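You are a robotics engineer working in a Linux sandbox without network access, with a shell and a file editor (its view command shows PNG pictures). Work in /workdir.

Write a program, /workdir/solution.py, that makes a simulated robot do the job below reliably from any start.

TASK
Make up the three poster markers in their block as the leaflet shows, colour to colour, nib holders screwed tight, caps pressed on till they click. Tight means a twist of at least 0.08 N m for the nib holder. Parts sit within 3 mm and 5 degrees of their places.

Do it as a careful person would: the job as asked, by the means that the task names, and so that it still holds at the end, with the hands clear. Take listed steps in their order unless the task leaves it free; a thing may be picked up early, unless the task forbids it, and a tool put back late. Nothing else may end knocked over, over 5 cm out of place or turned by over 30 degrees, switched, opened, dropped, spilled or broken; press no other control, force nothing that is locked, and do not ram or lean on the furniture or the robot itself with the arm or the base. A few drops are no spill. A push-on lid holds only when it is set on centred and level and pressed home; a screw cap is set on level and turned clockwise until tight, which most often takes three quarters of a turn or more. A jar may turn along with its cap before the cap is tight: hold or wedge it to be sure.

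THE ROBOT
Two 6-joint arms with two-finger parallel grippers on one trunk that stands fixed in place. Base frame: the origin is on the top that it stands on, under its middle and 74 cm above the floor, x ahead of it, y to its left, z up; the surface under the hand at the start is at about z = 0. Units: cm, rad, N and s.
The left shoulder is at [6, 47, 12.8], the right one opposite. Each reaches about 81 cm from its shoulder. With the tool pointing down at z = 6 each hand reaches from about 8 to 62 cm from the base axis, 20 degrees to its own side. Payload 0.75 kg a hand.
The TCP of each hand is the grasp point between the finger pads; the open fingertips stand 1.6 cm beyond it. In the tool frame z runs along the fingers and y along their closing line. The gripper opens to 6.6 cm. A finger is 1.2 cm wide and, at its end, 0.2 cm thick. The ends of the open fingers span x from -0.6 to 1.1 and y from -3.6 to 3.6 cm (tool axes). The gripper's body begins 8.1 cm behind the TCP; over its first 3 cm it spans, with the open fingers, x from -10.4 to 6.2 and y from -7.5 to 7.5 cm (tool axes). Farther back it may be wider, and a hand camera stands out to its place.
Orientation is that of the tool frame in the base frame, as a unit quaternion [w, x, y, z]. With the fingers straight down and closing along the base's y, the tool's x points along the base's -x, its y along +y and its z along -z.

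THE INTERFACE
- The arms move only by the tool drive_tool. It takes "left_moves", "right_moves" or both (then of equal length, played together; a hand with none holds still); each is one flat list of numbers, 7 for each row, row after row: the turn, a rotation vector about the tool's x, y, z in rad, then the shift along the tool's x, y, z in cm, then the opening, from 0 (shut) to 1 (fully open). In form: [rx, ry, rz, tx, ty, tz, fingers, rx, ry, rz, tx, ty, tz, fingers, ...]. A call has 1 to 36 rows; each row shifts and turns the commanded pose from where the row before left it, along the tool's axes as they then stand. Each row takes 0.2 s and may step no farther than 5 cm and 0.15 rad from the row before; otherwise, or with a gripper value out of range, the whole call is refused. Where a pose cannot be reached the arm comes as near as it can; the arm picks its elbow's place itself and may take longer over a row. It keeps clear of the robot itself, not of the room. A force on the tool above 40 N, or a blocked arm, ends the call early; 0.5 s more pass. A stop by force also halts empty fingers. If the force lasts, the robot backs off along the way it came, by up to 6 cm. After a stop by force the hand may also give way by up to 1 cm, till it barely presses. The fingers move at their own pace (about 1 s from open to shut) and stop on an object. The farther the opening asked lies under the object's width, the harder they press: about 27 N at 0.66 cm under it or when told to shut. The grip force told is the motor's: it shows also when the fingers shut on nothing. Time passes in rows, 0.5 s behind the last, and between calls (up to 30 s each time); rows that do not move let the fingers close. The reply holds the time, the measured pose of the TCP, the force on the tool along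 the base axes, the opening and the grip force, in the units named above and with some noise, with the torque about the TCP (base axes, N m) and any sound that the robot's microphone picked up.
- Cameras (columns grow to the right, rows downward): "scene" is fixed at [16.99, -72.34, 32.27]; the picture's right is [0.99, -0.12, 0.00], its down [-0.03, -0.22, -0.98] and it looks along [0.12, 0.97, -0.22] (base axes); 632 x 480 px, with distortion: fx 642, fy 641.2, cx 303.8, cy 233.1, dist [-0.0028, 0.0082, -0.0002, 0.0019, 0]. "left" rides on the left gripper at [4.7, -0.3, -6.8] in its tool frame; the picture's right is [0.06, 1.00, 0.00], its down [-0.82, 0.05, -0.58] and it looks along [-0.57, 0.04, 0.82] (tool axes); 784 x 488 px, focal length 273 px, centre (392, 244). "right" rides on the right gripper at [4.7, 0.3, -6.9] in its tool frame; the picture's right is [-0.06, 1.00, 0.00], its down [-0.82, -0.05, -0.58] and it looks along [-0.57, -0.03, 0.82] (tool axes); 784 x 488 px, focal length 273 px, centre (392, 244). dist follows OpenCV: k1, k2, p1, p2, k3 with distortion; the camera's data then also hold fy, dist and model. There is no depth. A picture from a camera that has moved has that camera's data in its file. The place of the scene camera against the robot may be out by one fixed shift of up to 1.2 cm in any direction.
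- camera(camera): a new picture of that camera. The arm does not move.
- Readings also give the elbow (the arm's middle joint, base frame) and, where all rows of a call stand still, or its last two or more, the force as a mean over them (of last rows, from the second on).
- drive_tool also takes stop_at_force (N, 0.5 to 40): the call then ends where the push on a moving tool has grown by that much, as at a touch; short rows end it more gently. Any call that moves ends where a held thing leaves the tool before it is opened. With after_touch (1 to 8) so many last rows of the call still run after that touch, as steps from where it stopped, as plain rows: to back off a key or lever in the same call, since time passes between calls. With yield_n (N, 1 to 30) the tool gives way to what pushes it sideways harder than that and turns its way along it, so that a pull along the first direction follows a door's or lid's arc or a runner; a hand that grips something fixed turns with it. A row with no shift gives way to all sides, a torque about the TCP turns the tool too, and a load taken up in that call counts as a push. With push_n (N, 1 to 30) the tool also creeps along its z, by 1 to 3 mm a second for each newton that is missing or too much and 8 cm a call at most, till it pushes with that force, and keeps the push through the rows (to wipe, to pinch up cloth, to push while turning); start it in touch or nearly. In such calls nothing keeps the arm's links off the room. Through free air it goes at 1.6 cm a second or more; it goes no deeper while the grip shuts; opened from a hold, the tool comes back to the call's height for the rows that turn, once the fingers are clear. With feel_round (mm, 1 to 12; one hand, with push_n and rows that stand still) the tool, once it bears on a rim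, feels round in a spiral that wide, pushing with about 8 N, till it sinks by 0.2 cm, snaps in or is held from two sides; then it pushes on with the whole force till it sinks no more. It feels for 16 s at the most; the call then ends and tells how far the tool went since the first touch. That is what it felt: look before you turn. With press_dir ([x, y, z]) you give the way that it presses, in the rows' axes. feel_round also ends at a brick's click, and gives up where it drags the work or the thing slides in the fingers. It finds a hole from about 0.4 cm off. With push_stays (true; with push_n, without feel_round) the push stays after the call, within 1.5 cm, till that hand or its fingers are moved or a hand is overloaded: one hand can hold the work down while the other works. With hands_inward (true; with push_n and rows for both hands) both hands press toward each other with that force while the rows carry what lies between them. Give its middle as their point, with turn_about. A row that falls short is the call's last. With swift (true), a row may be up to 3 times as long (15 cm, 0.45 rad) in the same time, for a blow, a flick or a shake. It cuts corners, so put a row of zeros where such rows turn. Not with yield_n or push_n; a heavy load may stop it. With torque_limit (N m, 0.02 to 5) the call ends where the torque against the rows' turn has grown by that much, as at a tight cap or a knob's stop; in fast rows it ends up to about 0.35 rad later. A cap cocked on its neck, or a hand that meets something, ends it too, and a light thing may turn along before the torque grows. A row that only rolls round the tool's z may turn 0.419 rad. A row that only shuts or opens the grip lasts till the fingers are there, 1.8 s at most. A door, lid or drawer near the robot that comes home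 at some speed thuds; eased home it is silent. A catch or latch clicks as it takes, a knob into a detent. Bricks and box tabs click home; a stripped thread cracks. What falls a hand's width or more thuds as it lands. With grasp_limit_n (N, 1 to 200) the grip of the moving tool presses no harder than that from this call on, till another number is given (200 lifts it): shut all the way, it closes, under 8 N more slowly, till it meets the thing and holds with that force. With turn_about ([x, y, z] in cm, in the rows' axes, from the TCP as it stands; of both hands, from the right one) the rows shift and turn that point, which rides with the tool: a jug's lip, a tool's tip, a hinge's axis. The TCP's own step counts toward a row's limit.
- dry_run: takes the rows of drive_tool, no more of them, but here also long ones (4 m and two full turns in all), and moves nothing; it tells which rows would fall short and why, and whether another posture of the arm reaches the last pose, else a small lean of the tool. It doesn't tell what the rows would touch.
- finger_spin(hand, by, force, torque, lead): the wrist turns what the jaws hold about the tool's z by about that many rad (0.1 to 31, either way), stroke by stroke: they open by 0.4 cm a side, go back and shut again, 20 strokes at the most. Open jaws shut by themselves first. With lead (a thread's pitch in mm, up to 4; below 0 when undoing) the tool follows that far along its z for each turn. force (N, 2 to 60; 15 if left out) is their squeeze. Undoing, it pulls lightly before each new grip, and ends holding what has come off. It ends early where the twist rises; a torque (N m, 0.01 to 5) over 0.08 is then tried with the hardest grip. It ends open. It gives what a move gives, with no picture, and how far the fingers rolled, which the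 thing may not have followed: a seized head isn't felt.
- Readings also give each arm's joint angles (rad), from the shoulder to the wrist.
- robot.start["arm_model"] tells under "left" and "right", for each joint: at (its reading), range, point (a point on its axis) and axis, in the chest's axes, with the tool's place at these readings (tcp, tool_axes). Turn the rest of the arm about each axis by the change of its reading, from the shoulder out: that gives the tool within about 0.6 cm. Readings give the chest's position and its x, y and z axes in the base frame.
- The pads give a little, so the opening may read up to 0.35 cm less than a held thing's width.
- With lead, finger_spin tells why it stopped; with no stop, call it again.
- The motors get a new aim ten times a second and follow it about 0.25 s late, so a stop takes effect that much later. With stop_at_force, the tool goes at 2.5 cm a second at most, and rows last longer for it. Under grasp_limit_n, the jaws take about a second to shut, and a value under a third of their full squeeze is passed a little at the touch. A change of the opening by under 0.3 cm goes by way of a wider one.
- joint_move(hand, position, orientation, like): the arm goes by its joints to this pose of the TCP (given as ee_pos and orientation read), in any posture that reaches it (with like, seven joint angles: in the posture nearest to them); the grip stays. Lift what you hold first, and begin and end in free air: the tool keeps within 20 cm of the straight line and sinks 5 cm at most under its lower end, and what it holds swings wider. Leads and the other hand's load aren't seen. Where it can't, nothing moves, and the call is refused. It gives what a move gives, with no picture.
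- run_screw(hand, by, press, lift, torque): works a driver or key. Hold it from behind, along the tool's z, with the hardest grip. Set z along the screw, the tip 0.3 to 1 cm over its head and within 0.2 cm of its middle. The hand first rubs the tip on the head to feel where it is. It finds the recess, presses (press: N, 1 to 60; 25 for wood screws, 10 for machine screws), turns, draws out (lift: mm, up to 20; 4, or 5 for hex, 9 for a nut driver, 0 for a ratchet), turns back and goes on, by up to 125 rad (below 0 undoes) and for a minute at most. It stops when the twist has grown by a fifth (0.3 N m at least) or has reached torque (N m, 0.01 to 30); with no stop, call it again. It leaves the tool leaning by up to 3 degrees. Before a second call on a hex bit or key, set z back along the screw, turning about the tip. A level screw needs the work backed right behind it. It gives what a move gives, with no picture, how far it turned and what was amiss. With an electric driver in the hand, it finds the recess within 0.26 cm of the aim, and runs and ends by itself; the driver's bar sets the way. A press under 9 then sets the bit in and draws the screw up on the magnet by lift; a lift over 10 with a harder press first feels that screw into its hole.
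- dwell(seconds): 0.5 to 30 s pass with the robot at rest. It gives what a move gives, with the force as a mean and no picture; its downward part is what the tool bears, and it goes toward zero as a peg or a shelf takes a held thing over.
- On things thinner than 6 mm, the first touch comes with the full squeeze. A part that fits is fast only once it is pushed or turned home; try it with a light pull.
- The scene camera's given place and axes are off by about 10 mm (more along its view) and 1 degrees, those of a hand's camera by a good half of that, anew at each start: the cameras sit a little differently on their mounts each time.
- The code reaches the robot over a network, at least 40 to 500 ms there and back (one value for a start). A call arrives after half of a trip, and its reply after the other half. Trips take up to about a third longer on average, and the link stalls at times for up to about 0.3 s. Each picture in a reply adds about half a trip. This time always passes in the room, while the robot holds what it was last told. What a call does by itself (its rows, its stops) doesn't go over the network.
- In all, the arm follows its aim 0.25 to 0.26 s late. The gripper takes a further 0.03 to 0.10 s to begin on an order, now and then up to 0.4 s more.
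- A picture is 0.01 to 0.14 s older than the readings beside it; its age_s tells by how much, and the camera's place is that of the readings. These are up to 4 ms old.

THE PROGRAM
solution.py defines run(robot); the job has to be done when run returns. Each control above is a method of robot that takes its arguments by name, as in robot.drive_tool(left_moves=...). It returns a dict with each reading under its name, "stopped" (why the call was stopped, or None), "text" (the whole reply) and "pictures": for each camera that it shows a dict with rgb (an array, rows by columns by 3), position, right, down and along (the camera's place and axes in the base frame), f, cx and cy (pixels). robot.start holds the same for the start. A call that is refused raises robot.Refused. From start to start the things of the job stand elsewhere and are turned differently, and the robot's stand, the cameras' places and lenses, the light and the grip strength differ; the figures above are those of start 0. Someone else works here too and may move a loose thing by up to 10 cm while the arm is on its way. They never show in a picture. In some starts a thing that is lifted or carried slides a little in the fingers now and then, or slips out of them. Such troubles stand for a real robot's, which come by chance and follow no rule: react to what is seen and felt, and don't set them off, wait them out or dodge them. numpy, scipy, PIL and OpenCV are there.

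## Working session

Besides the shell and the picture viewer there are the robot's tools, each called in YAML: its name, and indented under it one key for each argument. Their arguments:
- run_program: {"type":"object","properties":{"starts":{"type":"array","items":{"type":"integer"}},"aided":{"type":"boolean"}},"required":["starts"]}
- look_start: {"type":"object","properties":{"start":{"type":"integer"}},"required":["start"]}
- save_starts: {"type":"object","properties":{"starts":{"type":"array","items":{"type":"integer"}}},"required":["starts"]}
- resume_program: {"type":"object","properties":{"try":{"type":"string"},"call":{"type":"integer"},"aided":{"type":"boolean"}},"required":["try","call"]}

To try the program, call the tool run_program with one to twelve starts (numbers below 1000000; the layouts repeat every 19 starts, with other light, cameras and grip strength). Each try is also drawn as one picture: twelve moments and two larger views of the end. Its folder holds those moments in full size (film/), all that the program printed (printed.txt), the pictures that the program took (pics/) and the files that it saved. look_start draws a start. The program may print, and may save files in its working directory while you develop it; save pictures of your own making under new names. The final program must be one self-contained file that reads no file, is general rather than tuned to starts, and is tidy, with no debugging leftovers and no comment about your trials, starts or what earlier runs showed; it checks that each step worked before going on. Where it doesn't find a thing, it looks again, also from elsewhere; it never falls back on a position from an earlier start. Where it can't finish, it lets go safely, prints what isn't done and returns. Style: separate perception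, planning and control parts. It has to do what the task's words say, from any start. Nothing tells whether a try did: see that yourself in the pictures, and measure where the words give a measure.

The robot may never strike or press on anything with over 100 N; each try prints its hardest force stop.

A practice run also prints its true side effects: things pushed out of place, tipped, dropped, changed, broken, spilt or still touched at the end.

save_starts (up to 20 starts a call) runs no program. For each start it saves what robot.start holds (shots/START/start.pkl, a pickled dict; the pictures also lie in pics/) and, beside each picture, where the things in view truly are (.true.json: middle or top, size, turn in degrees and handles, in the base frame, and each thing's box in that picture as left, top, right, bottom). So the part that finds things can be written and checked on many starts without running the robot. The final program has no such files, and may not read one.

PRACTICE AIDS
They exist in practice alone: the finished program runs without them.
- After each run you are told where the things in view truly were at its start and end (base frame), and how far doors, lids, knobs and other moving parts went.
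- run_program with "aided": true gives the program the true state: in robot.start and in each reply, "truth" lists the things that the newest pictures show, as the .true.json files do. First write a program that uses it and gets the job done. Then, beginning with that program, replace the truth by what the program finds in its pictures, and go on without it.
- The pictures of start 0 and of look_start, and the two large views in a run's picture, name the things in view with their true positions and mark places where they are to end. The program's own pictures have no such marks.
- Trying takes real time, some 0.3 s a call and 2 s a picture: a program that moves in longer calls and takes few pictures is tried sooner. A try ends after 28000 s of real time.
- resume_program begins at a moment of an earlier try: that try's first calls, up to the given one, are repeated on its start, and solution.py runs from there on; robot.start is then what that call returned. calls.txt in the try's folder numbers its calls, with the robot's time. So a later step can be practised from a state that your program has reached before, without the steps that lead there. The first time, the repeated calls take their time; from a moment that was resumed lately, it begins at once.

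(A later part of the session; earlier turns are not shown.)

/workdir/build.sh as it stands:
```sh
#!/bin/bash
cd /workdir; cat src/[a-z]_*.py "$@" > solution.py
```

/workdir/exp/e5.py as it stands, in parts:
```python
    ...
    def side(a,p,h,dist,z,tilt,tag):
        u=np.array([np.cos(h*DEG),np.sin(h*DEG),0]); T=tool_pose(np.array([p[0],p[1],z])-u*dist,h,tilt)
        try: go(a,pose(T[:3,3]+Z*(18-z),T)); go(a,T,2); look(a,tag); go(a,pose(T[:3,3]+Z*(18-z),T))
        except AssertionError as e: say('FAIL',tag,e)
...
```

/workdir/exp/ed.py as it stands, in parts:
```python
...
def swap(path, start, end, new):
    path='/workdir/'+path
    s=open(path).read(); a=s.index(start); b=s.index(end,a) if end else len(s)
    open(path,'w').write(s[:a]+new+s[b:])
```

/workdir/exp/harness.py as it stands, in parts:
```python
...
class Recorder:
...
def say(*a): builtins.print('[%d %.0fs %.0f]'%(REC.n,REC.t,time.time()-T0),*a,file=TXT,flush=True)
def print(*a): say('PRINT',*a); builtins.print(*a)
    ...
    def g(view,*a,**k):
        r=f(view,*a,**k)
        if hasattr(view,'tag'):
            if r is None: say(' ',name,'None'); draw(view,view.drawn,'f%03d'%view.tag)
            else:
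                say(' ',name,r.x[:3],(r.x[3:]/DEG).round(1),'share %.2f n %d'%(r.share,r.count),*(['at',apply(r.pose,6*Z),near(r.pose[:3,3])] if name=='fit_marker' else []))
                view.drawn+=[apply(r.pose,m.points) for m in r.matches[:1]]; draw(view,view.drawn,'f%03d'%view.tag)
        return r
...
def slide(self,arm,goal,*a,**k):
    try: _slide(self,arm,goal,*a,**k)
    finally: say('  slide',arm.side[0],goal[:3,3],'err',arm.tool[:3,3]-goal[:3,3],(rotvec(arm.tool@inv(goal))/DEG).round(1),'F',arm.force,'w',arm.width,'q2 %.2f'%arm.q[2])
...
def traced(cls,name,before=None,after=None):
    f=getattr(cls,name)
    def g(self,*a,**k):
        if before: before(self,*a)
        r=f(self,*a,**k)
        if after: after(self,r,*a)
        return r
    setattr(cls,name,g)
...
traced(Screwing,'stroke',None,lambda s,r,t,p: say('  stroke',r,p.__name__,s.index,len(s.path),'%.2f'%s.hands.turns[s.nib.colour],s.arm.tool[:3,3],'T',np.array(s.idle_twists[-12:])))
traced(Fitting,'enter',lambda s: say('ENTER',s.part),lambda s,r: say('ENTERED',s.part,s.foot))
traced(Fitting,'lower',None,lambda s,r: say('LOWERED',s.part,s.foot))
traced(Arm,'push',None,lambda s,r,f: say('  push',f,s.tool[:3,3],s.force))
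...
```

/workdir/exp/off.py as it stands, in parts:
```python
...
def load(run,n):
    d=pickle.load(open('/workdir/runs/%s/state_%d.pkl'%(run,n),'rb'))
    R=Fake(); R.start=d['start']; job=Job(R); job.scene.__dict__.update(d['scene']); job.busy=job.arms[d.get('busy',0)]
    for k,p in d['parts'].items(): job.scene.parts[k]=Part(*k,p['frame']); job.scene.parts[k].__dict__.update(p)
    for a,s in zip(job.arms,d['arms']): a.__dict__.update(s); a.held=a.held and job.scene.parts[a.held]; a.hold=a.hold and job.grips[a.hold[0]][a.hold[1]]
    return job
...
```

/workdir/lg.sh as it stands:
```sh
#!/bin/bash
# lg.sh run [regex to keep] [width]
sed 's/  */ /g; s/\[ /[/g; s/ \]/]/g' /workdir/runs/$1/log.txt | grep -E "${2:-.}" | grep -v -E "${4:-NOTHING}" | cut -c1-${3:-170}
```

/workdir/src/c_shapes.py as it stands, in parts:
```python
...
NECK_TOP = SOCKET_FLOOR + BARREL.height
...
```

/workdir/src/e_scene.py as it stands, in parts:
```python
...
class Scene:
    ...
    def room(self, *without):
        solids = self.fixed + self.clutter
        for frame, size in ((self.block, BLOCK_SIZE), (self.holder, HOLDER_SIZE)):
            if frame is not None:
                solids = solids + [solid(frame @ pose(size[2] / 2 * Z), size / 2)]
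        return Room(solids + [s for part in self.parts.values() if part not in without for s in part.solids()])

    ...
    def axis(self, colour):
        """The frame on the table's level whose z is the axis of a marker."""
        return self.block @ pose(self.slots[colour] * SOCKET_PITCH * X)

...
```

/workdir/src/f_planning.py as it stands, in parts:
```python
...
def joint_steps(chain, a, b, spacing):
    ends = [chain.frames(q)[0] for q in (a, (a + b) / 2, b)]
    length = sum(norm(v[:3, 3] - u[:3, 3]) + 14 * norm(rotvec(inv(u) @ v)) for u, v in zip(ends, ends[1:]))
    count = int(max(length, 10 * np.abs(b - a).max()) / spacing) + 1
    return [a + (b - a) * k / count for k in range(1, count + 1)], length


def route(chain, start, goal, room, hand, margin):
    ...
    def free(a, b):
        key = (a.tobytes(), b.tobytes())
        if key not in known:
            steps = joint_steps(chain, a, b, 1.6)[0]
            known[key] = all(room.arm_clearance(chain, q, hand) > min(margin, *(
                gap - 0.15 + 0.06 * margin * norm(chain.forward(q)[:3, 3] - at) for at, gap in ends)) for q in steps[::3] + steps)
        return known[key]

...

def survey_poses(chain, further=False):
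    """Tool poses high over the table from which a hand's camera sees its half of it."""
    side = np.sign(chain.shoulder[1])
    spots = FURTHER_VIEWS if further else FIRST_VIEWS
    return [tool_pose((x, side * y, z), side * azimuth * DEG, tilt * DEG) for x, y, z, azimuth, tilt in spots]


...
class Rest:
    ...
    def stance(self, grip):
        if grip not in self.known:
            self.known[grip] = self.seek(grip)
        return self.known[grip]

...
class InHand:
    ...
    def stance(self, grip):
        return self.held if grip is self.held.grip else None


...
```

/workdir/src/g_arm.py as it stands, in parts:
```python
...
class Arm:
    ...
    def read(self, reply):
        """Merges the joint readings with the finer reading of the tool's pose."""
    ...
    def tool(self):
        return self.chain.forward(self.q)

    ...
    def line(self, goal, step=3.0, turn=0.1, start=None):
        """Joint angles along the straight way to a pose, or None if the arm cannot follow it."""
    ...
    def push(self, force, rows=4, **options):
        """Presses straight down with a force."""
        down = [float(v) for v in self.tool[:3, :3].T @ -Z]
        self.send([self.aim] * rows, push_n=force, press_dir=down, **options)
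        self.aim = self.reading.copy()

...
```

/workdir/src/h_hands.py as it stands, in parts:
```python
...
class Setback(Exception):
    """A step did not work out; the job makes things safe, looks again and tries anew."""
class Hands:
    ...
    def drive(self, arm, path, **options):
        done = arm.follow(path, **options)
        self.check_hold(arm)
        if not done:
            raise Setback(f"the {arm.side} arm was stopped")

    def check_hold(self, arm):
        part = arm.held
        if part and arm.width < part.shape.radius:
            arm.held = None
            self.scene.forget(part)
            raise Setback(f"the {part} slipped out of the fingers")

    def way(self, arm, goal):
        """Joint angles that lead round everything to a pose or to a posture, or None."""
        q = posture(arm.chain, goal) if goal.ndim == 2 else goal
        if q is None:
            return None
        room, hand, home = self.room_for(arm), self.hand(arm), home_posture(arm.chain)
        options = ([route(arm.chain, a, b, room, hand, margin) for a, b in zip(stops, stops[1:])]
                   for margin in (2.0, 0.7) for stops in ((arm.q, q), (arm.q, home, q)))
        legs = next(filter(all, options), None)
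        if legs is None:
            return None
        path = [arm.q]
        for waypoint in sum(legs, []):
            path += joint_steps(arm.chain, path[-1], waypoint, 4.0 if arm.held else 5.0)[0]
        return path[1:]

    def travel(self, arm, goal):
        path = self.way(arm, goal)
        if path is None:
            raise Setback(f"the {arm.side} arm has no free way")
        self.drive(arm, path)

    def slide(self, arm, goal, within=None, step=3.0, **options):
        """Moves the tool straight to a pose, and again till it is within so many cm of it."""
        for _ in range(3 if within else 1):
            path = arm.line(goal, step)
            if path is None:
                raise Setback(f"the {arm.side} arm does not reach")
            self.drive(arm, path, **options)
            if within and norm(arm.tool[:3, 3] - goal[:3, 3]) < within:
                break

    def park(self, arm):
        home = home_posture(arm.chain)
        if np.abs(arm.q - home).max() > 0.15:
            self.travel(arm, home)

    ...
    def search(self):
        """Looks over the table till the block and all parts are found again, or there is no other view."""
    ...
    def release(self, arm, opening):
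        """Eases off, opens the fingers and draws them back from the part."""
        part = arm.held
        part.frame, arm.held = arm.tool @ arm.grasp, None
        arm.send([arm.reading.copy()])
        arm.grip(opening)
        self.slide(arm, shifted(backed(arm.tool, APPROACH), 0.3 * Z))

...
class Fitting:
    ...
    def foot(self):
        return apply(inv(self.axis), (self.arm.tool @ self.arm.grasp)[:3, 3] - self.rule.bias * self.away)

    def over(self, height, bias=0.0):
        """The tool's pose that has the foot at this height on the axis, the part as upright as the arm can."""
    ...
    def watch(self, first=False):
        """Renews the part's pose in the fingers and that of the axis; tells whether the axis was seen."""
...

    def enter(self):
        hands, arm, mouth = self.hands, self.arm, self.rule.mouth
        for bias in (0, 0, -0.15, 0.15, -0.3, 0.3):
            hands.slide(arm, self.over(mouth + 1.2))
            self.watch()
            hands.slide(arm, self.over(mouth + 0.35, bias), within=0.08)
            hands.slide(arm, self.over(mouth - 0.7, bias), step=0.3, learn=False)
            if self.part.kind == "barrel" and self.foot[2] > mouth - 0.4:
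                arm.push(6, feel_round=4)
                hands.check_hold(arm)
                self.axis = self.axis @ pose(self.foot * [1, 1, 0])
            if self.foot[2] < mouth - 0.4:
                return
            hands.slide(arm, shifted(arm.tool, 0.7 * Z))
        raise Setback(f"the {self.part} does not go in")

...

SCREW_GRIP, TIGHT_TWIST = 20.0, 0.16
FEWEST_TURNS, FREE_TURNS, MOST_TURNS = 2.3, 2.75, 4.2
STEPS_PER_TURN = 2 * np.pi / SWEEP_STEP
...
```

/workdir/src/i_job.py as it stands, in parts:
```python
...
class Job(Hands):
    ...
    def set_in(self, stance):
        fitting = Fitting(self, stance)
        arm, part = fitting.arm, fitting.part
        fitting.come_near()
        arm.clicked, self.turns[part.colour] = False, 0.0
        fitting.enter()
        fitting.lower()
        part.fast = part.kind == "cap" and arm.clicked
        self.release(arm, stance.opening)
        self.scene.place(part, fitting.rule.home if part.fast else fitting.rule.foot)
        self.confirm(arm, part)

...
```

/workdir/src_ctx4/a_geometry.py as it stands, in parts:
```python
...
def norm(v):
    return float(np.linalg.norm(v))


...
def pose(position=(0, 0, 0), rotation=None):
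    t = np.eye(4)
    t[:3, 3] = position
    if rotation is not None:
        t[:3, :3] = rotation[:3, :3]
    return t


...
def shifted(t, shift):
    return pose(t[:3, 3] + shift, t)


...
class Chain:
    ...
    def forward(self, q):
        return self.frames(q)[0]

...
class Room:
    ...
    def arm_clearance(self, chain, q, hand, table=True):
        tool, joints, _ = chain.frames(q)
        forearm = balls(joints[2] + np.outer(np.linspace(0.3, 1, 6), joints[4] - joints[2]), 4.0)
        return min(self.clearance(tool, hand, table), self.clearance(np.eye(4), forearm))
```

```bash
cd /workdir; cat > /tmp/e1.py <<'E'
from exp.ed import *
sub('src/f_planning.py','''    return [a + (b - a) * k / count for k in range(1, count + 1)], length
''','''    return [a + (b - a) * k / count for k in range(1, count + 1)]
''')
sub('src/f_planning.py','steps = joint_steps(chain, a, b, 1.6)[0]','steps = joint_steps(chain, a, b, 1.6)')
sub('src/f_planning.py','''def survey_poses(''','''def paced(chain, waypoints, room, hand):
    """Joint angles for the rows of a route: far apart in free air, close together near things and at the end."""
    fine = [q for a, b in zip(waypoints, waypoints[1:]) for q in joint_steps(chain, a, b, 0.7)]
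    strides = [1 + 1.5 * max(room.arm_clearance(chain, q, hand), 0) for q in fine]
    rows, k = [], -1
    while k < len(fine) - 1:
        k += int(min(1 + (len(fine) - 2 - k) / 2.5, 2 + 2 * len(rows), *strides[k + 1:k + 8]))
        rows.append(fine[k])
    return rows


def survey_poses(''')
swap('src/h_hands.py','''        if legs is None:
            return None
''','    def travel(','''        return legs and paced(arm.chain, sum(legs, [arm.q]), room, hand)

''')
swap('src/h_hands.py','''        for _ in range(3 if within else 1):''','    def park(','''        for _ in range(3 if within else 1):
            path = arm.line(goal, step)
            if path:
                self.drive(arm, path, **options)
            miss = norm(arm.tool[:3, 3] - goal[:3, 3])
            if within and miss < within:
                break
        if path is None or (within and miss > 0.9):
            raise Setback(f"the {arm.side} arm does not reach")

''')
swap('src/h_hands.py','    def enter(self):','SCREW_GRIP, TIGHT_TWIST','''    def insert(self):
        """Aims anew, and then a little nearer or farther, till the part goes in all the way."""
        hands, arm, mouth = self.hands, self.arm, self.rule.mouth
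        for bias in (0, 0, -0.15, 0.15, -0.3, 0.3):
            hands.slide(arm, self.over(mouth + 1.3), within=0.4)
            self.watch()
            if self.enter(bias) and self.lower(bias):
                return
            hands.slide(arm, shifted(arm.tool, (mouth + 0.7 - self.foot[2]) * Z), step=0.7, learn=False)
        raise Setback(f"the {self.part} does not go in")

    def enter(self, bias):
        hands, arm, mouth = self.hands, self.arm, self.rule.mouth
        hands.slide(arm, self.over(mouth + 0.35, bias), within=0.08)
        hands.slide(arm, self.over(mouth - 0.7, bias), step=0.3, learn=False)
        if self.part.kind == "barrel" and self.foot[2] > mouth - 0.4:
            arm.push(6, feel_round=4)
            hands.check_hold(arm)
            self.axis = self.axis @ pose(self.foot * [1, 1, 0] - bias * self.axis[:3, :3].T @ self.away)
        return self.foot[2] < mouth - 0.4

    def lower(self, bias):
        hands, arm, end = self.hands, self.arm, self.stance.part[2, 3]
        if self.part.kind == "nib holder":
            end = NECK_TOP
            hands.slide(arm, self.over(end + 0.55, bias), within=0.08)
        hands.slide(arm, self.over(end - 0.25, bias), step=float(np.clip((self.foot[2] - end) / 5, 0.3, 1)), learn=False)
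        down = self.foot[2] < max(self.rule.mouth - 1.5, end + 0.6)
        if down and self.part.kind == "cap" and not arm.clicked:
            hands.slide(arm, self.over(end - 0.9, bias), step=0.3, learn=False)
        return down


''')
sub('src/i_job.py','''        fitting.enter()
        fitting.lower()
        part.fast = part.kind == "cap" and arm.clicked
        self.release(arm, stance.opening)
''','''        fitting.insert()
        self.release(arm, stance.opening)
        part.fast = part.kind == "cap" and arm.clicked
''')
sub('exp/harness.py',"traced(Fitting,'enter',lambda s: say('ENTER',s.part),lambda s,r: say('ENTERED',s.part,s.foot))","traced(Fitting,'insert',lambda s: say('ENTER',s.part))\ntraced(Fitting,'enter',None,lambda s,r,b: say('ENTERED' if r else 'BLOCKED',s.part,s.foot))")
sub('exp/harness.py',"traced(Fitting,'lower',None,lambda s,r: say('LOWERED',s.part,s.foot))","traced(Fitting,'lower',None,lambda s,r,b: say('LOWERED' if r else 'STUCK',s.part,s.foot))\ntraced(Hands,'travel',None,lambda s,r,a,g: say('  travel',a.side[0],'err',a.tool[:3,3]-(g if g.ndim==2 else a.chain.forward(g))[:3,3]))")
E
./py /tmp/e1.py; grep -n "joint_steps" src/*.py; sed -n '/def way/,/def park/p' src/h_hands.py; for s in 83 85 88 89 90 91 92 93 94 80 86 106; do ./lg.sh 037_start$s 'SCREWED' | awk '{printf "%s ",$NF}'; ./lg.sh 037_start$s 'PRESS' | wc -l; done | paste -s; cat runs/037_*/log.txt | grep '<<' | grep -v -E 'heard: snap$|went since|torque' | cut -c1-170 | head
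```

```text
src/f_planning.py:88:def joint_steps(chain, a, b, spacing):
src/f_planning.py:116:            steps = joint_steps(chain, a, b, 1.6)
src/f_planning.py:132:    fine = [q for a, b in zip(waypoints, waypoints[1:]) for q in joint_steps(chain, a, b, 0.7)]
    def way(self, arm, goal):
        """Joint angles that lead round everything to a pose or to a posture, or None."""
        q = posture(arm.chain, goal) if goal.ndim == 2 else goal
        if q is None:
            return None
        room, hand, home = self.room_for(arm), self.hand(arm), home_posture(arm.chain)
        options = ([route(arm.chain, a, b, room, hand, margin) for a, b in zip(stops, stops[1:])]
                   for margin in (2.0, 0.7) for stops in ((arm.q, q), (arm.q, home, q)))
        legs = next(filter(all, options), None)
        return legs and paced(arm.chain, sum(legs, [arm.q]), room, hand)

    def travel(self, arm, goal):
        path = self.way(arm, goal)
        if path is None:
            raise Setback(f"the {arm.side} arm has no free way")
        self.drive(arm, path)

    def slide(self, arm, goal, within=None, step=3.0, **options):
        """Moves the tool straight to a pose, and again till it is within so many cm of it."""
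        for _ in range(3 if within else 1):
            path = arm.line(goal, step)
            if path:
                self.drive(arm, path, **options)
            miss = norm(arm.tool[:3, 3] - goal[:3, 3])
            if within and miss < within:
                break
        if path is None or (within and miss > 0.9):
            raise Setback(f"the {arm.side} arm does not reach")

    def park(self, arm):
3.03 3.03 3.03 0	3.01 3.12 3.03 0	3.03 3.03 3.03 0	3.05 3.03 3.07 1	3.07 3.12 3.12 1	3.12 3.03 4.02 2	3.09 3.05 3.07 1	3.12 3.07 3.12 0	3.05 3.03 3.14 0	3.05 3.01 3.01 0	3.05 3.14 3.14 1	3.12 3.03 3.07 0
[385 799s 1181]    << {} right hand out of reach, approached as far as the arm can: row 1 (row 1: the arm would meet the robot's body; short by 1.4 cm and 0.017 rad)
[386 800s 1182]    << {} right hand out of reach, approached as far as the arm can: row 1 (row 1: the arm would meet the robot's body; short by 1.7 cm and 0.035 rad)
[387 801s 1182]    << {} right hand out of reach, approached as far as the arm can: row 1 (row 1: the arm would meet the robot's body; short by 1.0 cm and 0.052 rad)
[388 802s 1183]    << {} right hand out of reach, approached as far as the arm can: row 1 (row 1: the arm would meet the robot's body; short by 1.0 cm and 0.052 rad)
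```

```bash
cd /workdir; ./lg.sh 037_start91 . 170 | awk '/SCREW /{n++} n==3' | grep -E 'SCREW|stroke|<<|Setback|presence|fit_marker' | sed 's/ T \[.*\(.\{32\}\)$/ ..\1/' | head -24 | cut -c1-140; ./lg.sh 037_start91 'ENTERED.*nib|LOWERED.*nib|PLAN.*nib'; cat > /tmp/t.py <<'E'
import pickle,sys
D=pickle.load(open('/workdir/runs/037_start91/rec.pkl','rb'))
last=None
for i,(n,kw,r) in enumerate(D['log']):
    if n=='camera' and i>330:
        c=[(t['centre'],t.get('tilt'),t['yaw']) for t in r.get('truth') or [] if 'nib' in t['name'] and t['centre'][2]>3]
        if c and c!=last and i<470: print(i+1,c[-1:] if 0 else c); last=c
E
./py /tmp/t.py | cut -c1-170
```

```text
[328 716s 1082] SCREW green nib holder
[330 719s 1086] fit_marker [-0.01 0.2 0.4] [-1.1 -0. -0.9] share 0.88 n 121 at [21.68 9.89 6.4] barrel[21.8, 10.1, 5.9] t0 tridge[21.8, 10.0
[330 719s 1086] presence green nib holder 0.86
[338 739s 1108] stroke False quickly 42 43 0.90 [21.69 10.08 14.17] T [0.05 0.04]
[344 755s 1127] stroke False quickly 42 43 1.80 [21.44 10.12 13.61] T [0.05 0.04 0.05]
[349 770s 1142] stroke False quickly 42 43 2.71 [21.47 10.09 13.75] T [0.05 0.04 0.05 0.07]
[381 823s 1220] stroke False gently 42 43 3.16 [21.55 10.1 13.63] ..6 0.04 0.02 0.07 0.01 0.05 0.04]
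[413 876s 1297] stroke False gently 42 43 3.61 [21.66 10.26 13.57] .. 0.02 0.03 0.02 0.03 -0.02 0.07]
[446 931s 1373] stroke True gently 40 43 4.02 [21.35 10.07 13.69] ..0.2 0.1 0.12 0.12 0.1 0.15 0.23]
[448 933s 1375] fit_marker [0.03 0.01 -0.01] [-0.1 -0.2 -1.6] share 0.60 n 80 at [21.61 9.97 5.99] barrel[21.8, 10.1, 5.9] t0 tridge[21.8, 1
[448 933s 1375] presence green nib holder 0.85
[448 933s 1375] SCREWED green nib holder 4.02
[457 954s 1392] fit_marker [0.04 -0.02 0.02] [-0.1 0.3 -2.9] share 0.78 n 106 at [33.91 11.45 6.02] barrel[34.1, 11.3, 5.9] t0 tridge[34.2, 
[459 957s 1396] fit_marker [0.01 0.04 0.03] [0.3 0.2 1.6] share 0.66 n 58 at [33.96 11.39 6.03] barrel[34.1, 11.3, 5.9] t0 tridge[34.2, 11.3
[468 973s 1416] fit_marker [0.06 -0.06 0.06] [0.1 0.1 0.3] share 0.62 n 77 at [33.87 11.47 6.06] barrel[34.1, 11.3, 5.9] t0 tridge[34.2, 11.
[468 973s 1416] presence red cap 0.99
[470 976s 1420] fit_marker [-0.05 0.02 0.04] [0. -0.1 0.2] share 0.60 n 74 at [33.96 11.41 6.04] barrel[34.1, 11.3, 5.9] t0 tridge[34.2, 11.
[470 976s 1420] presence red cap 0.99
[476 988s 1433] << {'push_n': 16} heard: snap
[486 1017s 1462] fit_marker [0.17 -0.07 -0.] [0.1 0.6 -1.6] share 0.74 n 103 at [27.61 10.96 6.] block[27.9, 10.7, 1.7] t0 barrel[27.9, 10.7
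[488 1019s 1466] fit_marker [0.09 -0.01 -0.06] [-0.2 1. -2.3] share 0.73 n 94 at [27.67 10.99 5.94] block[27.9, 10.7, 1.7] t0 barrel[27.9, 1
[493 1031s 1478] << {} heard: snap
[497 1036s 1485] fit_marker [0.25 0.02 0.07] [-0. 0.9 -2.6] share 0.70 n 89 at [27.57 10.88 6.07] block[27.9, 10.7, 1.7] t0 barrel[27.9, 10.
[497 1036s 1485] presence blue cap 1.00
[162 376s 601] PLAN red nib holder [32.27 -3.84 2.65] l0/1.8 cost 0.0 1s
[179 415s 652] ENTERED red nib holder [0.02 0.13 12.04]
[182 421s 662] LOWERED red nib holder [0.06 -0.05 10.79]
[238 532s 835] PLAN blue nib holder [13.89 -12.15 2.65] l12/1.8 cost 1.8 0s
[252 564s 874] ENTERED blue nib holder [-0.02 0. 12.13]
[256 572s 885] LOWERED blue nib holder [-0.11 0.17 10.84]
[308 676s 1031] PLAN green nib holder [38.13 1.03 2.65] l0/1.8 cost 0.0 1s
[320 704s 1062] ENTERED green nib holder [-0.03 -0.06 12.04]
[324 712s 1075] LOWERED green nib holder [-0.05 0.22 11.11]
448 [([34.1, 11.3, 12.7], 0, 138.0), ([27.9, 10.7, 12.7], 0, 120.0), ([21.8, 10.1, 12.7], 0, -137.0)]
```

```bash
cd /workdir; cat > /tmp/e1.py <<'E'
from exp.ed import *
sub('src/h_hands.py','2.3, 2.75, 4.2','2.3, 2.75, 5.5')
E
./py /tmp/e1.py; ./build.sh exp/harness.py; cat > exp/sum.py <<'E'
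# summary of runs: final truth against the goal, setbacks, oddities
import sys,glob,pickle,re,numpy as np
for d in sorted(glob.glob('/workdir/runs/%s_*'%sys.argv[1])):
    L=open(d+'/log.txt').read()
    print(d.split('_')[-1],'turns',' '.join(re.findall(r'SCREWED.* (\S+)\n',L)),'feel',L.count('went since'),'blocked',len(re.findall('BLOCKED|STUCK',L)),'press',L.count('PRESS'),
          'other',len([l for l in L.split('\n') if '<<' in l and not re.search('heard: snap$|went since|torque',l)]),'|',' '.join(re.findall(r'PRINT (?:Setback: )?(.*)',L)).replace('All three markers are made up.','OK')[:260])
E
./py exp/sum.py 037
```

```text
start106 turns 3.12 3.03 3.07 feel 2 blocked 0 press 0 other 0 | the red barrel is not where it was. the blue cap is stuck. the right arm has no free way. OK
start80 turns 3.05 3.01 3.01 feel 1 blocked 0 press 0 other 0 | the green cap is not where it was. OK
start83 turns 3.03 3.03 3.03 feel 0 blocked 0 press 0 other 0 | OK
start85 turns 3.01 3.12 3.03 feel 1 blocked 0 press 0 other 0 | the green barrel is not where it was. OK
start86 turns 3.05 3.14 3.14 feel 0 blocked 0 press 1 other 4 | the blue barrel is not where it was. the fingers did not close on the green cap. OK
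start88 turns 3.03 3.03 3.03 feel 3 blocked 0 press 0 other 0 | OK
start89 turns 3.05 3.03 3.07 feel 3 blocked 0 press 1 other 0 | the green barrel is not where it was. the blue cap is not where it was. OK
start90 turns 3.07 3.12 3.12 feel 1 blocked 0 press 1 other 0 | OK
start91 turns 3.12 3.03 4.02 feel 1 blocked 0 press 2 other 0 | OK
start92 turns 3.09 3.05 3.07 feel 1 blocked 0 press 1 other 0 | OK
start93 turns 3.12 3.07 3.12 feel 2 blocked 0 press 0 other 0 | OK
start94 turns 3.05 3.03 3.14 feel 2 blocked 0 press 0 other 0 | the red cap is not where it was. OK
```

run_program:
  starts: [95,96,97,98,100,101,103,105,110,111]
  aided: true

```text
start 95: the program ran to its end; ended at 765 s after 422 calls; force stops 0; side effects: none; picture: runs/038_start95/film.png
truly, at the start (base frame, cm): marker block middle [24.8, 9.0, 1.7], turned 165.0 degrees; marker barrel middle [32.2, 35.0, 1.1], turned -85.0 degrees; ink cartridge middle [30.9, -19.4, 6.4], turned -75.0 degrees; marker barrel middle [17.8, 21.4, 1.1], turned -116.0 degrees; ink cartridge middle [32.1, -23.8, 6.4], turned -75.0 degrees; marker barrel middle [38.3, 28.3, 1.1], turned -104.0 degrees; ink cartridge middle [29.7, -15.1, 6.4], turned -75.0 degrees; nib holder middle [22.9, -10.1, 2.7], turned -55.0 degrees; marker cap middle [46.6, 0.8, 1.6], turned 56.0 degrees; nib holder middle [29.9, -6.6, 2.7], turned 134.0 degrees; marker cap middle [46.1, 5.6, 1.6], turned 71.0 degrees; nib holder middle [9.9, 0.5, 2.7], turned 100.0 degrees; marker cap middle [36.0, -3.9, 1.6], turned -21.0 degrees; cartridge holder middle [30.9, -19.4, 2.0], turned -75.0 degrees; memo cube middle [36.0, -32.0, 2.5], turned -94.0 degrees; memo cube middle [26.5, -31.5, 2.5], turned -87.0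 degrees
truly, at the end (base frame, cm): marker block middle [24.8, 9.0, 1.7], turned 165.0 degrees; marker barrel middle [30.8, 7.5, 5.9], turned -106.0 degrees; marker barrel middle [24.8, 9.0, 5.9], turned 164.0 degrees; marker barrel middle [18.8, 10.6, 5.9], turned -106.0 degrees; nib holder middle [30.8, 7.5, 12.7], turned -39.0 degrees; marker cap middle [30.8, 7.5, 14.7], turned 52.0 degrees; nib holder middle [24.8, 9.0, 12.7], turned -62.0 degrees; marker cap middle [24.8, 9.0, 14.7], turned 159.0 degrees; nib holder middle [18.8, 10.6, 12.7], turned 6.0 degrees; marker cap middle [18.8, 10.6, 14.7], turned 110.0 degrees; memo cube middle [26.0, -41.0, 2.5], turned -85.0 degrees; memo cube middle [35.5, -41.5, 2.5], turned -96.0 degrees; memo cube middle [26.5, -31.5, 2.5], turned -87.0 degrees; memo cube middle [36.0, -32.0, 2.5], turned -94.0 degrees; divider middle [41.6, -56.0, 2.3], turned -90.0 degrees; display base middle [29.5, -60.0, 1.8], turned -90.0 degrees
All three markers are made up.

start 96: the program ran to its end; ended at 883 s after 448 calls; force stops 0; side effects: none; picture: runs/038_start96/film.png
truly, at the start (base frame, cm): marker block middle [33.0, 8.1, 1.7], turned -88.0 degrees; marker barrel middle [28.8, 41.7, 1.1], turned -76.0 degrees; ink cartridge middle [37.9, -11.0, 6.4], turned -90.0 degrees; marker barrel middle [19.6, 21.2, 1.1], turned -100.0 degrees; ink cartridge middle [37.9, -15.5, 6.4], turned -90.0 degrees; marker barrel middle [18.9, 33.8, 1.1], turned -98.0 degrees; ink cartridge middle [37.9, -6.5, 6.4], turned -90.0 degrees; nib holder middle [24.7, 6.6, 2.7], turned -1.0 degrees; marker cap middle [22.9, 11.0, 1.6], turned -63.0 degrees; nib holder middle [16.0, -16.0, 2.7], turned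 -91.0 degrees; marker cap middle [22.2, -9.0, 1.6], turned 58.0 degrees; nib holder middle [52.7, -23.2, 2.7], turned -56.0 degrees; marker cap middle [22.1, -17.5, 1.6], turned -127.0 degrees; cartridge holder middle [37.9, -11.0, 2.0], turned -90.0 degrees; memo cube middle [36.0, -27.0, 2.5], turned -94.0 degrees; memo cube middle [26.5, -26.5, 2.5], turned -87.0 degrees
truly, at the end (base frame, cm): marker block middle [32.8, 8.1, 1.7], turned -90.0 degrees; marker barrel middle [32.8, 14.3, 5.9], turned -91.0 degrees; marker barrel middle [32.9, 8.1, 5.9], turned 180.0 degrees; marker barrel middle [32.9, 1.9, 5.9], turned -90.0 degrees; nib holder middle [32.8, 14.3, 12.7], turned 169.0 degrees; marker cap middle [32.8, 14.3, 14.7], turned 26.0 degrees; nib holder middle [32.9, 8.1, 12.7], turned -107.0 degrees; marker cap middle [32.9, 8.1, 14.7], turned -91.0 degrees; nib holder middle [32.9, 1.9, 12.7], turned -23.0 degrees; marker cap middle [32.9, 1.9, 14.7], turned -143.0 degrees; memo cube middle [26.0, -36.0, 2.5], turned -85.0 degrees; memo cube middle [35.5, -36.5, 2.5], turned -96.0 degrees; memo cube middle [26.5, -26.5, 2.5], turned -87.0 degrees; display base middle [29.5, -55.0, 1.8], turned -90.0 degrees; memo cube middle [36.0, -27.0, 2.5], turned -94.0 degrees; divider middle [41.6, -51.0, 2.3], turned -90.0 degrees
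Setback: the red barrel is not where it was.
All three markers are made up.

start 97: the program ran to its end; ended at 895 s after 449 calls; force stops 0; side effects: none; picture: runs/038_start97/film.png
truly, at the start (base frame, cm): marker block middle [28.5, 4.0, 1.7], turned 128.0 degrees; marker barrel middle [18.5, 28.7, 1.1], turned -78.0 degrees; ink cartridge middle [39.0, -18.5, 6.4], turned -67.0 degrees; marker barrel middle [37.1, 21.1, 1.1], turned -106.0 degrees; ink cartridge middle [40.8, -22.7, 6.4], turned -67.0 degrees; marker barrel middle [40.2, 28.3, 1.1], turned -114.0 degrees; ink cartridge middle [37.3, -14.4, 6.4], turned -67.0 degrees; nib holder middle [48.5, -12.6, 2.7], turned -34.0 degrees; marker cap middle [47.7, -34.4, 1.6], turned 178.0 degrees; nib holder middle [27.9, -10.9, 2.7], turned -44.0 degrees; marker cap middle [11.5, -10.4, 1.6], turned 158.0 degrees; nib holder middle [49.5, 8.3, 2.7], turned 32.0 degrees; marker cap middle [25.3, -17.3, 1.6], turned -118.0 degrees; cartridge holder middle [39.0, -18.5, 2.0], turned -67.0 degrees; memo cube middle [26.5, -31.5, 2.5], turned -87.0 degrees; memo cube middle [36.0, -32.0, 2.5], turned -94.0 degrees
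truly, at the end (base frame, cm): marker block middle [28.4, 4.0, 1.7], turned 127.0 degrees; marker barrel middle [32.1, -1.0, 5.9], turned 126.0 degrees; marker barrel middle [28.4, 4.0, 5.9], turned -53.0 degrees; marker barrel middle [24.7, 9.0, 5.9], turned -54.0 degrees; nib holder middle [32.1, -1.0, 12.7], turned 178.0 degrees; marker cap middle [32.1, -1.0, 14.7], turned -140.0 degrees; nib holder middle [28.4, 4.0, 12.7], turned -40.0 degrees; marker cap middle [28.4, 4.0, 14.7], turned -71.0 degrees; nib holder middle [24.7, 9.0, 12.7], turned -151.0 degrees; marker cap middle [24.7, 9.0, 14.7], turned 57.0 degrees; memo cube middle [26.0, -41.0, 2.5], turned -85.0 degrees; memo cube middle [35.5, -41.5, 2.5], turned -96.0 degrees; memo cube middle [26.5, -31.5, 2.5], turned -87.0 degrees; memo cube middle [36.0, -32.0, 2.5], turned -94.0 degrees; display base middle [29.5, -60.0, 1.8], turned -90.0 degrees; divider middle [41.6, -56.0, 2.3], turned -90.0 degrees
All three markers are made up.

start 98: the program ran to its end; ended at 801 s after 451 calls; force stops 0; side effects: none; picture: runs/038_start98/film.png
truly, at the start (base frame, cm): marker block middle [27.3, 15.3, 1.7], turned -21.0 degrees; marker barrel middle [27.8, 39.0, 1.1], turned -97.0 degrees; ink cartridge middle [39.9, -15.3, 6.4], turned -101.0 degrees; marker barrel middle [27.1, 28.3, 1.1], turned -90.0 degrees; ink cartridge middle [39.0, -19.8, 6.4], turned -101.0 degrees; marker barrel middle [42.2, 26.0, 1.1], turned -88.0 degrees; ink cartridge middle [40.8, -10.9, 6.4], turned -101.0 degrees; nib holder middle [31.0, 3.8, 2.7], turned -161.0 degrees; marker cap middle [23.5, 4.3, 1.6], turned 93.0 degrees; nib holder middle [25.6, -6.2, 2.7], turned 156.0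 degrees; marker cap middle [29.3, -15.1, 1.6], turned 156.0 degrees; nib holder middle [15.5, -10.4, 2.7], turned -173.0 degrees; marker cap middle [36.3, 0.1, 1.6], turned -60.0 degrees; cartridge holder middle [39.9, -15.3, 2.0], turned -101.0 degrees; memo cube middle [36.0, -27.0, 2.5], turned -94.0 degrees; memo cube middle [26.5, -26.5, 2.5], turned -87.0 degrees
truly, at the end (base frame, cm): marker block middle [27.2, 15.3, 1.7], turned -21.0 degrees; marker barrel middle [21.4, 17.5, 5.9], turned 158.0 degrees; marker barrel middle [27.2, 15.3, 5.9], turned 159.0 degrees; marker barrel middle [33.1, 13.1, 5.9], turned 158.0 degrees; nib holder middle [21.4, 17.5, 12.7], turned -166.0 degrees; marker cap middle [21.4, 17.5, 14.7], turned 85.0 degrees; nib holder middle [27.2, 15.3, 12.7], turned 179.0 degrees; marker cap middle [27.2, 15.3, 14.7], turned 167.0 degrees; nib holder middle [33.1, 13.1, 12.7], turned 16.0 degrees; marker cap middle [33.1, 13.1, 14.7], turned -52.0 degrees; memo cube middle [26.0, -36.0, 2.5], turned -85.0 degrees; memo cube middle [35.5, -36.5, 2.5], turned -96.0 degrees; memo cube middle [26.5, -26.5, 2.5], turned -87.0 degrees; display base middle [29.5, -55.0, 1.8], turned -90.0 degrees; memo cube middle [36.0, -27.0, 2.5], turned -94.0 degrees; divider middle [41.6, -51.0, 2.3], turned -90.0 degrees
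Setback: the red barrel is not where it was.
All three markers are made up.

start 100: the program ran to its end; ended at 799 s after 453 calls; force stops 0; side effects: none; picture: runs/038_start100/film.png
truly, at the start (base frame, cm): marker block middle [14.6, -2.6, 1.7], turned -71.0 degrees; marker barrel middle [19.8, 33.8, 1.1], turned -78.0 degrees; ink cartridge middle [41.5, -11.2, 6.4], turned -86.0 degrees; marker barrel middle [33.3, 22.2, 1.1], turned -98.0 degrees; ink cartridge middle [41.9, -15.7, 6.4], turned -86.0 degrees; marker barrel middle [32.8, 33.4, 1.1], turned -110.0 degrees; ink cartridge middle [41.2, -6.8, 6.4], turned -86.0 degrees; nib holder middle [12.5, -21.1, 2.7], turned 153.0 degrees; marker cap middle [46.5, 8.9, 1.6], turned -122.0 degrees; nib holder middle [17.5, 14.1, 2.7], turned -122.0 degrees; marker cap middle [42.5, 0.1, 1.6], turned 63.0 degrees; nib holder middle [35.4, 3.9, 2.7], turned 162.0 degrees; marker cap middle [33.6, -9.1, 1.6], turned 130.0 degrees; cartridge holder middle [41.5, -11.2, 2.0], turned -86.0 degrees; memo cube middle [36.0, -27.0, 2.5], turned -94.0 degrees; memo cube middle [26.5, -26.5, 2.5], turned -87.0 degrees
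truly, at the end (base frame, cm): marker block middle [14.6, -2.5, 1.7], turned -71.0 degrees; marker barrel middle [12.6, 3.3, 5.9], turned 109.0 degrees; marker barrel middle [14.6, -2.6, 5.9], turned 107.0 degrees; marker barrel middle [16.6, -8.4, 5.9], turned 107.0 degrees; nib holder middle [12.6, 3.3, 12.7], turned 144.0 degrees; marker cap middle [12.6, 3.3, 14.7], turned -162.0 degrees; nib holder middle [14.6, -2.6, 12.7], turned -137.0 degrees; marker cap middle [14.6, -2.6, 14.7], turned 35.0 degrees; nib holder middle [16.6, -8.4, 12.7], turned -51.0 degrees; marker cap middle [16.6, -8.4, 14.7], turned -178.0 degrees; memo cube middle [26.0, -36.0, 2.5], turned -85.0 degrees; memo cube middle [35.5, -36.5, 2.5], turned -96.0 degrees; memo cube middle [26.5, -26.5, 2.5], turned -87.0 degrees; display base middle [29.5, -55.0, 1.8], turned -90.0 degrees; memo cube middle [36.0, -27.0, 2.5], turned -94.0 degrees; divider middle [41.6, -51.0, 2.3], turned -90.0 degrees
Setback: the green barrel is not where it was.
All three markers are made up.

start 101: the program ran to its end; ended at 826 s after 417 calls; force stops 0; side effects: none; picture: runs/038_start101/film.png
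truly, at the start (base frame, cm): marker block middle [20.0, 17.5, 1.7], turned -52.0 degrees; marker barrel middle [34.5, 46.1, 1.1], turned -80.0 degrees; ink cartridge middle [40.4, -9.7, 6.4], turned -91.0 degrees; marker barrel middle [39.8, 31.4, 1.1], turned -92.0 degrees; ink cartridge middle [40.3, -14.2, 6.4], turned -91.0 degrees; marker barrel middle [20.3, 35.3, 1.1], turned -75.0 degrees; ink cartridge middle [40.5, -5.2, 6.4], turned -91.0 degrees; nib holder middle [36.9, 22.5, 2.7], turned -3.0 degrees; marker cap middle [48.2, 22.9, 1.6], turned 56.0 degrees; nib holder middle [39.0, 13.2, 2.7], turned 146.0 degrees; marker cap middle [37.6, 2.6, 1.6], turned 18.0 degrees; nib holder middle [48.2, 14.5, 2.7], turned -158.0 degrees; marker cap middle [30.9, -3.6, 1.6], turned 53.0 degrees; cartridge holder middle [40.4, -9.7, 2.0], turned -91.0 degrees; memo cube middle [26.5, -21.5, 2.5], turned -87.0 degrees; memo cube middle [36.0, -22.0, 2.5], turned -94.0 degrees
truly, at the end (base frame, cm): marker block middle [20.0, 17.5, 1.7], turned -52.0 degrees; marker barrel middle [16.3, 22.4, 5.9], turned -54.0 degrees; marker barrel middle [20.0, 17.4, 5.9], turned 127.0 degrees; marker barrel middle [23.8, 12.6, 5.9], turned -53.0 degrees; nib holder middle [16.3, 22.4, 12.7], turned -26.0 degrees; marker cap middle [16.3, 22.4, 14.7], turned 3.0 degrees; nib holder middle [20.0, 17.4, 12.7], turned 119.0 degrees; marker cap middle [20.0, 17.4, 14.7], turned 4.0 degrees; nib holder middle [23.8, 12.6, 12.7], turned 176.0 degrees; marker cap middle [23.8, 12.6, 14.7], turned 56.0 degrees; memo cube middle [26.0, -31.0, 2.5], turned -85.0 degrees; display base middle [29.5, -50.0, 1.8], turned -90.0 degrees; memo cube middle [35.5, -31.5, 2.5], turned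 -96.0 degrees; divider middle [41.6, -46.0, 2.3], turned -90.0 degrees; divider middle [41.6, -50.0, 2.3], turned -90.0 degrees; divider holder middle [41.5, -50.0, 0.8], turned -90.0 degrees
All three markers are made up.

start 103: the program ran to its end; ended at 807 s after 458 calls; force stops 0; side effects: none; picture: runs/038_start103/film.png
truly, at the start (base frame, cm): marker block middle [39.3, 9.0, 1.7], turned -4.0 degrees; marker barrel middle [19.2, 31.5, 1.1], turned -81.0 degrees; ink cartridge middle [32.7, -17.5, 6.4], turned -63.0 degrees; marker barrel middle [35.4, 17.7, 1.1], turned -77.0 degrees; ink cartridge middle [34.7, -21.5, 6.4], turned -63.0 degrees; marker barrel middle [33.6, 26.5, 1.1], turned -90.0 degrees; ink cartridge middle [30.6, -13.5, 6.4], turned -63.0 degrees; nib holder middle [43.2, -11.4, 2.7], turned -92.0 degrees; marker cap middle [21.5, -13.2, 1.6], turned 87.0 degrees; nib holder middle [17.9, 21.4, 2.7], turned -101.0 degrees; marker cap middle [16.4, -4.3, 1.6], turned 166.0 degrees; nib holder middle [45.0, -1.3, 2.7], turned 92.0 degrees; marker cap middle [22.6, 0.5, 1.6], turned 114.0 degrees; cartridge holder middle [32.7, -17.5, 2.0], turned -63.0 degrees; memo cube middle [36.0, -32.0, 2.5], turned -94.0 degrees; memo cube middle [26.5, -31.5, 2.5], turned -87.0 degrees
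truly, at the end (base frame, cm): marker block middle [39.3, 9.0, 1.7], turned -5.0 degrees; marker barrel middle [33.1, 9.5, 5.9], turned -96.0 degrees; marker barrel middle [39.3, 8.9, 5.9], turned 175.0 degrees; marker barrel middle [45.5, 8.5, 5.9], turned 175.0 degrees; nib holder middle [33.1, 9.5, 12.7], turned -64.0 degrees; marker cap middle [33.1, 9.5, 14.7], turned 111.0 degrees; nib holder middle [39.3, 8.9, 12.7], turned -94.0 degrees; marker cap middle [39.3, 8.9, 14.7], turned -171.0 degrees; nib holder middle [45.5, 8.5, 12.7], turned 103.0 degrees; marker cap middle [45.5, 8.5, 14.7], turned 130.0 degrees; memo cube middle [26.0, -41.0, 2.5], turned -85.0 degrees; memo cube middle [35.5, -41.5, 2.5], turned -96.0 degrees; memo cube middle [26.5, -31.5, 2.5], turned -87.0 degrees; memo cube middle [36.0, -32.0, 2.5], turned -94.0 degrees; divider middle [41.6, -56.0, 2.3], turned -90.0 degrees; display base middle [29.5, -60.0, 1.8], turned -90.0 degrees
All three markers are made up.

start 105: the program ran to its end; ended at 796 s after 435 calls; force stops 0; side effects: none; picture: runs/038_start105/film.png
truly, at the start (base frame, cm): marker block middle [13.8, 1.5, 1.7], turned 92.0 degrees; marker barrel middle [26.2, 30.2, 1.1], turned -88.0 degrees; ink cartridge middle [31.1, -22.6, 6.4], turned -94.0 degrees; marker barrel middle [28.2, 10.6, 1.1], turned -95.0 degrees; ink cartridge middle [30.8, -27.1, 6.4], turned -94.0 degrees; marker barrel middle [32.8, 23.6, 1.1], turned -88.0 degrees; ink cartridge middle [31.4, -18.1, 6.4], turned -94.0 degrees; nib holder middle [32.9, 0.3, 2.7], turned 118.0 degrees; marker cap middle [23.6, -2.2, 1.6], turned -155.0 degrees; nib holder middle [39.3, 2.1, 2.7], turned -15.0 degrees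; marker cap middle [19.9, -30.5, 1.6], turned -167.0 degrees; nib holder middle [21.9, -22.6, 2.7], turned 135.0 degrees; marker cap middle [12.4, -34.2, 1.6], turned 60.0 degrees; marker leaflet middle [56.9, 3.5, 13.3], turned -93.0 degrees; cartridge holder middle [31.1, -22.6, 2.0], turned -94.0 degrees; memo cube middle [31.0, -37.0, 2.5], turned -94.0 degrees
truly, at the end (base frame, cm): marker block middle [13.9, 1.5, 1.7], turned 92.0 degrees; marker barrel middle [14.1, -4.7, 5.9], turned 92.0 degrees; marker barrel middle [13.8, 1.5, 5.9], turned 91.0 degrees; marker barrel middle [13.7, 7.7, 5.9], turned 91.0 degrees; nib holder middle [14.1, -4.7, 12.7], turned 132.0 degrees; marker cap middle [14.1, -4.7, 14.7], turned -123.0 degrees; nib holder middle [13.8, 1.5, 12.7], turned -32.0 degrees; marker cap middle [13.8, 1.5, 14.7], turned 180.0 degrees; nib holder middle [13.7, 7.7, 12.7], turned 144.0 degrees; marker cap middle [13.7, 7.7, 14.7], turned 178.0 degrees; memo cube middle [31.0, -37.0, 2.5], turned -94.0 degrees; memo cube middle [30.5, -46.5, 2.5], turned -96.0 degrees; memo cube middle [21.5, -36.5, 2.5], turned -87.0 degrees; memo cube middle [21.0, -46.0, 2.5], turned -85.0 degrees; cartridge holder middle [31.0, -22.8, 2.0], turned -93.0 degrees; divider middle [36.6, -61.0, 2.3], turned -90.0 degrees
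Setback: the right arm does not reach.
All three markers are made up.

start 110: the program ran to its end; ended at 867 s after 463 calls; force stops 0; side effects: none; picture: runs/038_start110/film.png
truly, at the start (base frame, cm): marker block middle [27.9, 10.7, 1.7], turned -174.0 degrees; marker barrel middle [12.8, 22.7, 1.1], turned -92.0 degrees; ink cartridge middle [36.8, -17.0, 6.4], turned -90.0 degrees; marker barrel middle [31.1, 20.0, 1.1], turned -104.0 degrees; ink cartridge middle [36.8, -21.5, 6.4], turned -90.0 degrees; marker barrel middle [22.1, 30.0, 1.1], turned -110.0 degrees; ink cartridge middle [36.8, -12.5, 6.4], turned -90.0 degrees; nib holder middle [32.2, -4.0, 2.7], turned 128.0 degrees; marker cap middle [19.8, -5.3, 1.6], turned 13.0 degrees; nib holder middle [13.8, -12.1, 2.7], turned 85.0 degrees; marker cap middle [39.5, -33.9, 1.6], turned -169.0 degrees; nib holder middle [38.1, 0.8, 2.7], turned -159.0 degrees; marker cap middle [28.9, -11.3, 1.6], turned -1.0 degrees; cartridge holder middle [36.8, -17.0, 2.0], turned -90.0 degrees; memo cube middle [31.0, -32.0, 2.5], turned -94.0 degrees; marker leaflet middle [53.9, -0.6, 13.3], turned -93.0 degrees
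truly, at the end (base frame, cm): marker block middle [27.9, 10.8, 1.7], turned -175.0 degrees; marker barrel middle [34.1, 11.3, 5.9], turned -177.0 degrees; marker barrel middle [27.9, 10.8, 5.9], turned -87.0 degrees; marker barrel middle [21.8, 10.3, 5.9], turned -85.0 degrees; nib holder middle [34.1, 11.3, 12.7], turned 138.0 degrees; marker cap middle [34.1, 11.3, 14.7], turned 39.0 degrees; nib holder middle [27.9, 10.8, 12.7], turned 119.0 degrees; marker cap middle [27.9, 10.8, 14.7], turned 33.0 degrees; nib holder middle [21.8, 10.3, 12.7], turned -162.0 degrees; marker cap middle [21.8, 10.3, 14.7], turned -13.0 degrees; memo cube middle [30.5, -41.5, 2.5], turned -96.0 degrees; memo cube middle [21.0, -41.0, 2.5], turned -85.0 degrees; memo cube middle [31.0, -32.0, 2.5], turned -94.0 degrees; memo cube middle [21.5, -31.5, 2.5], turned -87.0 degrees; divider middle [36.6, -56.0, 2.3], turned -90.0 degrees; display base middle [24.5, -60.0, 1.8], turned -90.0 degrees
All three markers are made up.

start 111: the program ran to its end; ended at 827 s after 443 calls; force stops 0; side effects: none; picture: runs/038_start111/film.png
truly, at the start (base frame, cm): marker block middle [14.4, 1.2, 1.7], turned -77.0 degrees; marker barrel middle [26.9, 31.7, 1.1], turned -92.0 degrees; ink cartridge middle [29.5, -13.4, 6.4], turned -88.0 degrees; marker barrel middle [28.2, 14.6, 1.1], turned -122.0 degrees; ink cartridge middle [29.6, -17.9, 6.4], turned -88.0 degrees; marker barrel middle [17.9, 24.1, 1.1], turned -68.0 degrees; ink cartridge middle [29.3, -8.9, 6.4], turned -88.0 degrees; nib holder middle [33.4, -28.2, 2.7], turned 121.0 degrees; marker cap middle [34.7, 4.2, 1.6], turned -175.0 degrees; nib holder middle [30.0, 4.4, 2.7], turned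 -121.0 degrees; marker cap middle [38.2, -0.4, 1.6], turned 49.0 degrees; nib holder middle [15.9, -28.9, 2.7], turned 69.0 degrees; marker cap middle [36.5, -15.0, 1.6], turned 40.0 degrees; cartridge holder middle [29.5, -13.4, 2.0], turned -88.0 degrees; marker leaflet middle [55.1, -7.2, 13.3], turned -99.0 degrees; memo cube middle [31.0, -37.0, 2.5], turned -94.0 degrees
truly, at the end (base frame, cm): marker block middle [14.4, 1.2, 1.7], turned -78.0 degrees; marker barrel middle [13.1, 7.3, 5.9], turned 101.0 degrees; marker barrel middle [14.4, 1.2, 5.9], turned 101.0 degrees; marker barrel middle [15.7, -4.8, 5.9], turned -169.0 degrees; nib holder middle [13.1, 7.3, 12.7], turned -49.0 degrees; marker cap middle [13.1, 7.3, 14.7], turned 164.0 degrees; nib holder middle [14.4, 1.2, 12.7], turned 175.0 degrees; marker cap middle [14.4, 1.2, 14.7], turned 27.0 degrees; nib holder middle [15.7, -4.8, 12.7], turned 50.0 degrees; marker cap middle [15.7, -4.8, 14.7], turned 115.0 degrees; memo cube middle [31.0, -37.0, 2.5], turned -94.0 degrees; memo cube middle [30.5, -46.5, 2.5], turned -96.0 degrees; memo cube middle [21.5, -36.5, 2.5], turned -87.0 degrees; memo cube middle [21.0, -46.0, 2.5], turned -85.0 degrees; divider middle [36.6, -61.0, 2.3], turned -90.0 degrees; display base middle [24.5, -65.0, 1.8], turned -90.0 degrees
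All three markers are made up.
```

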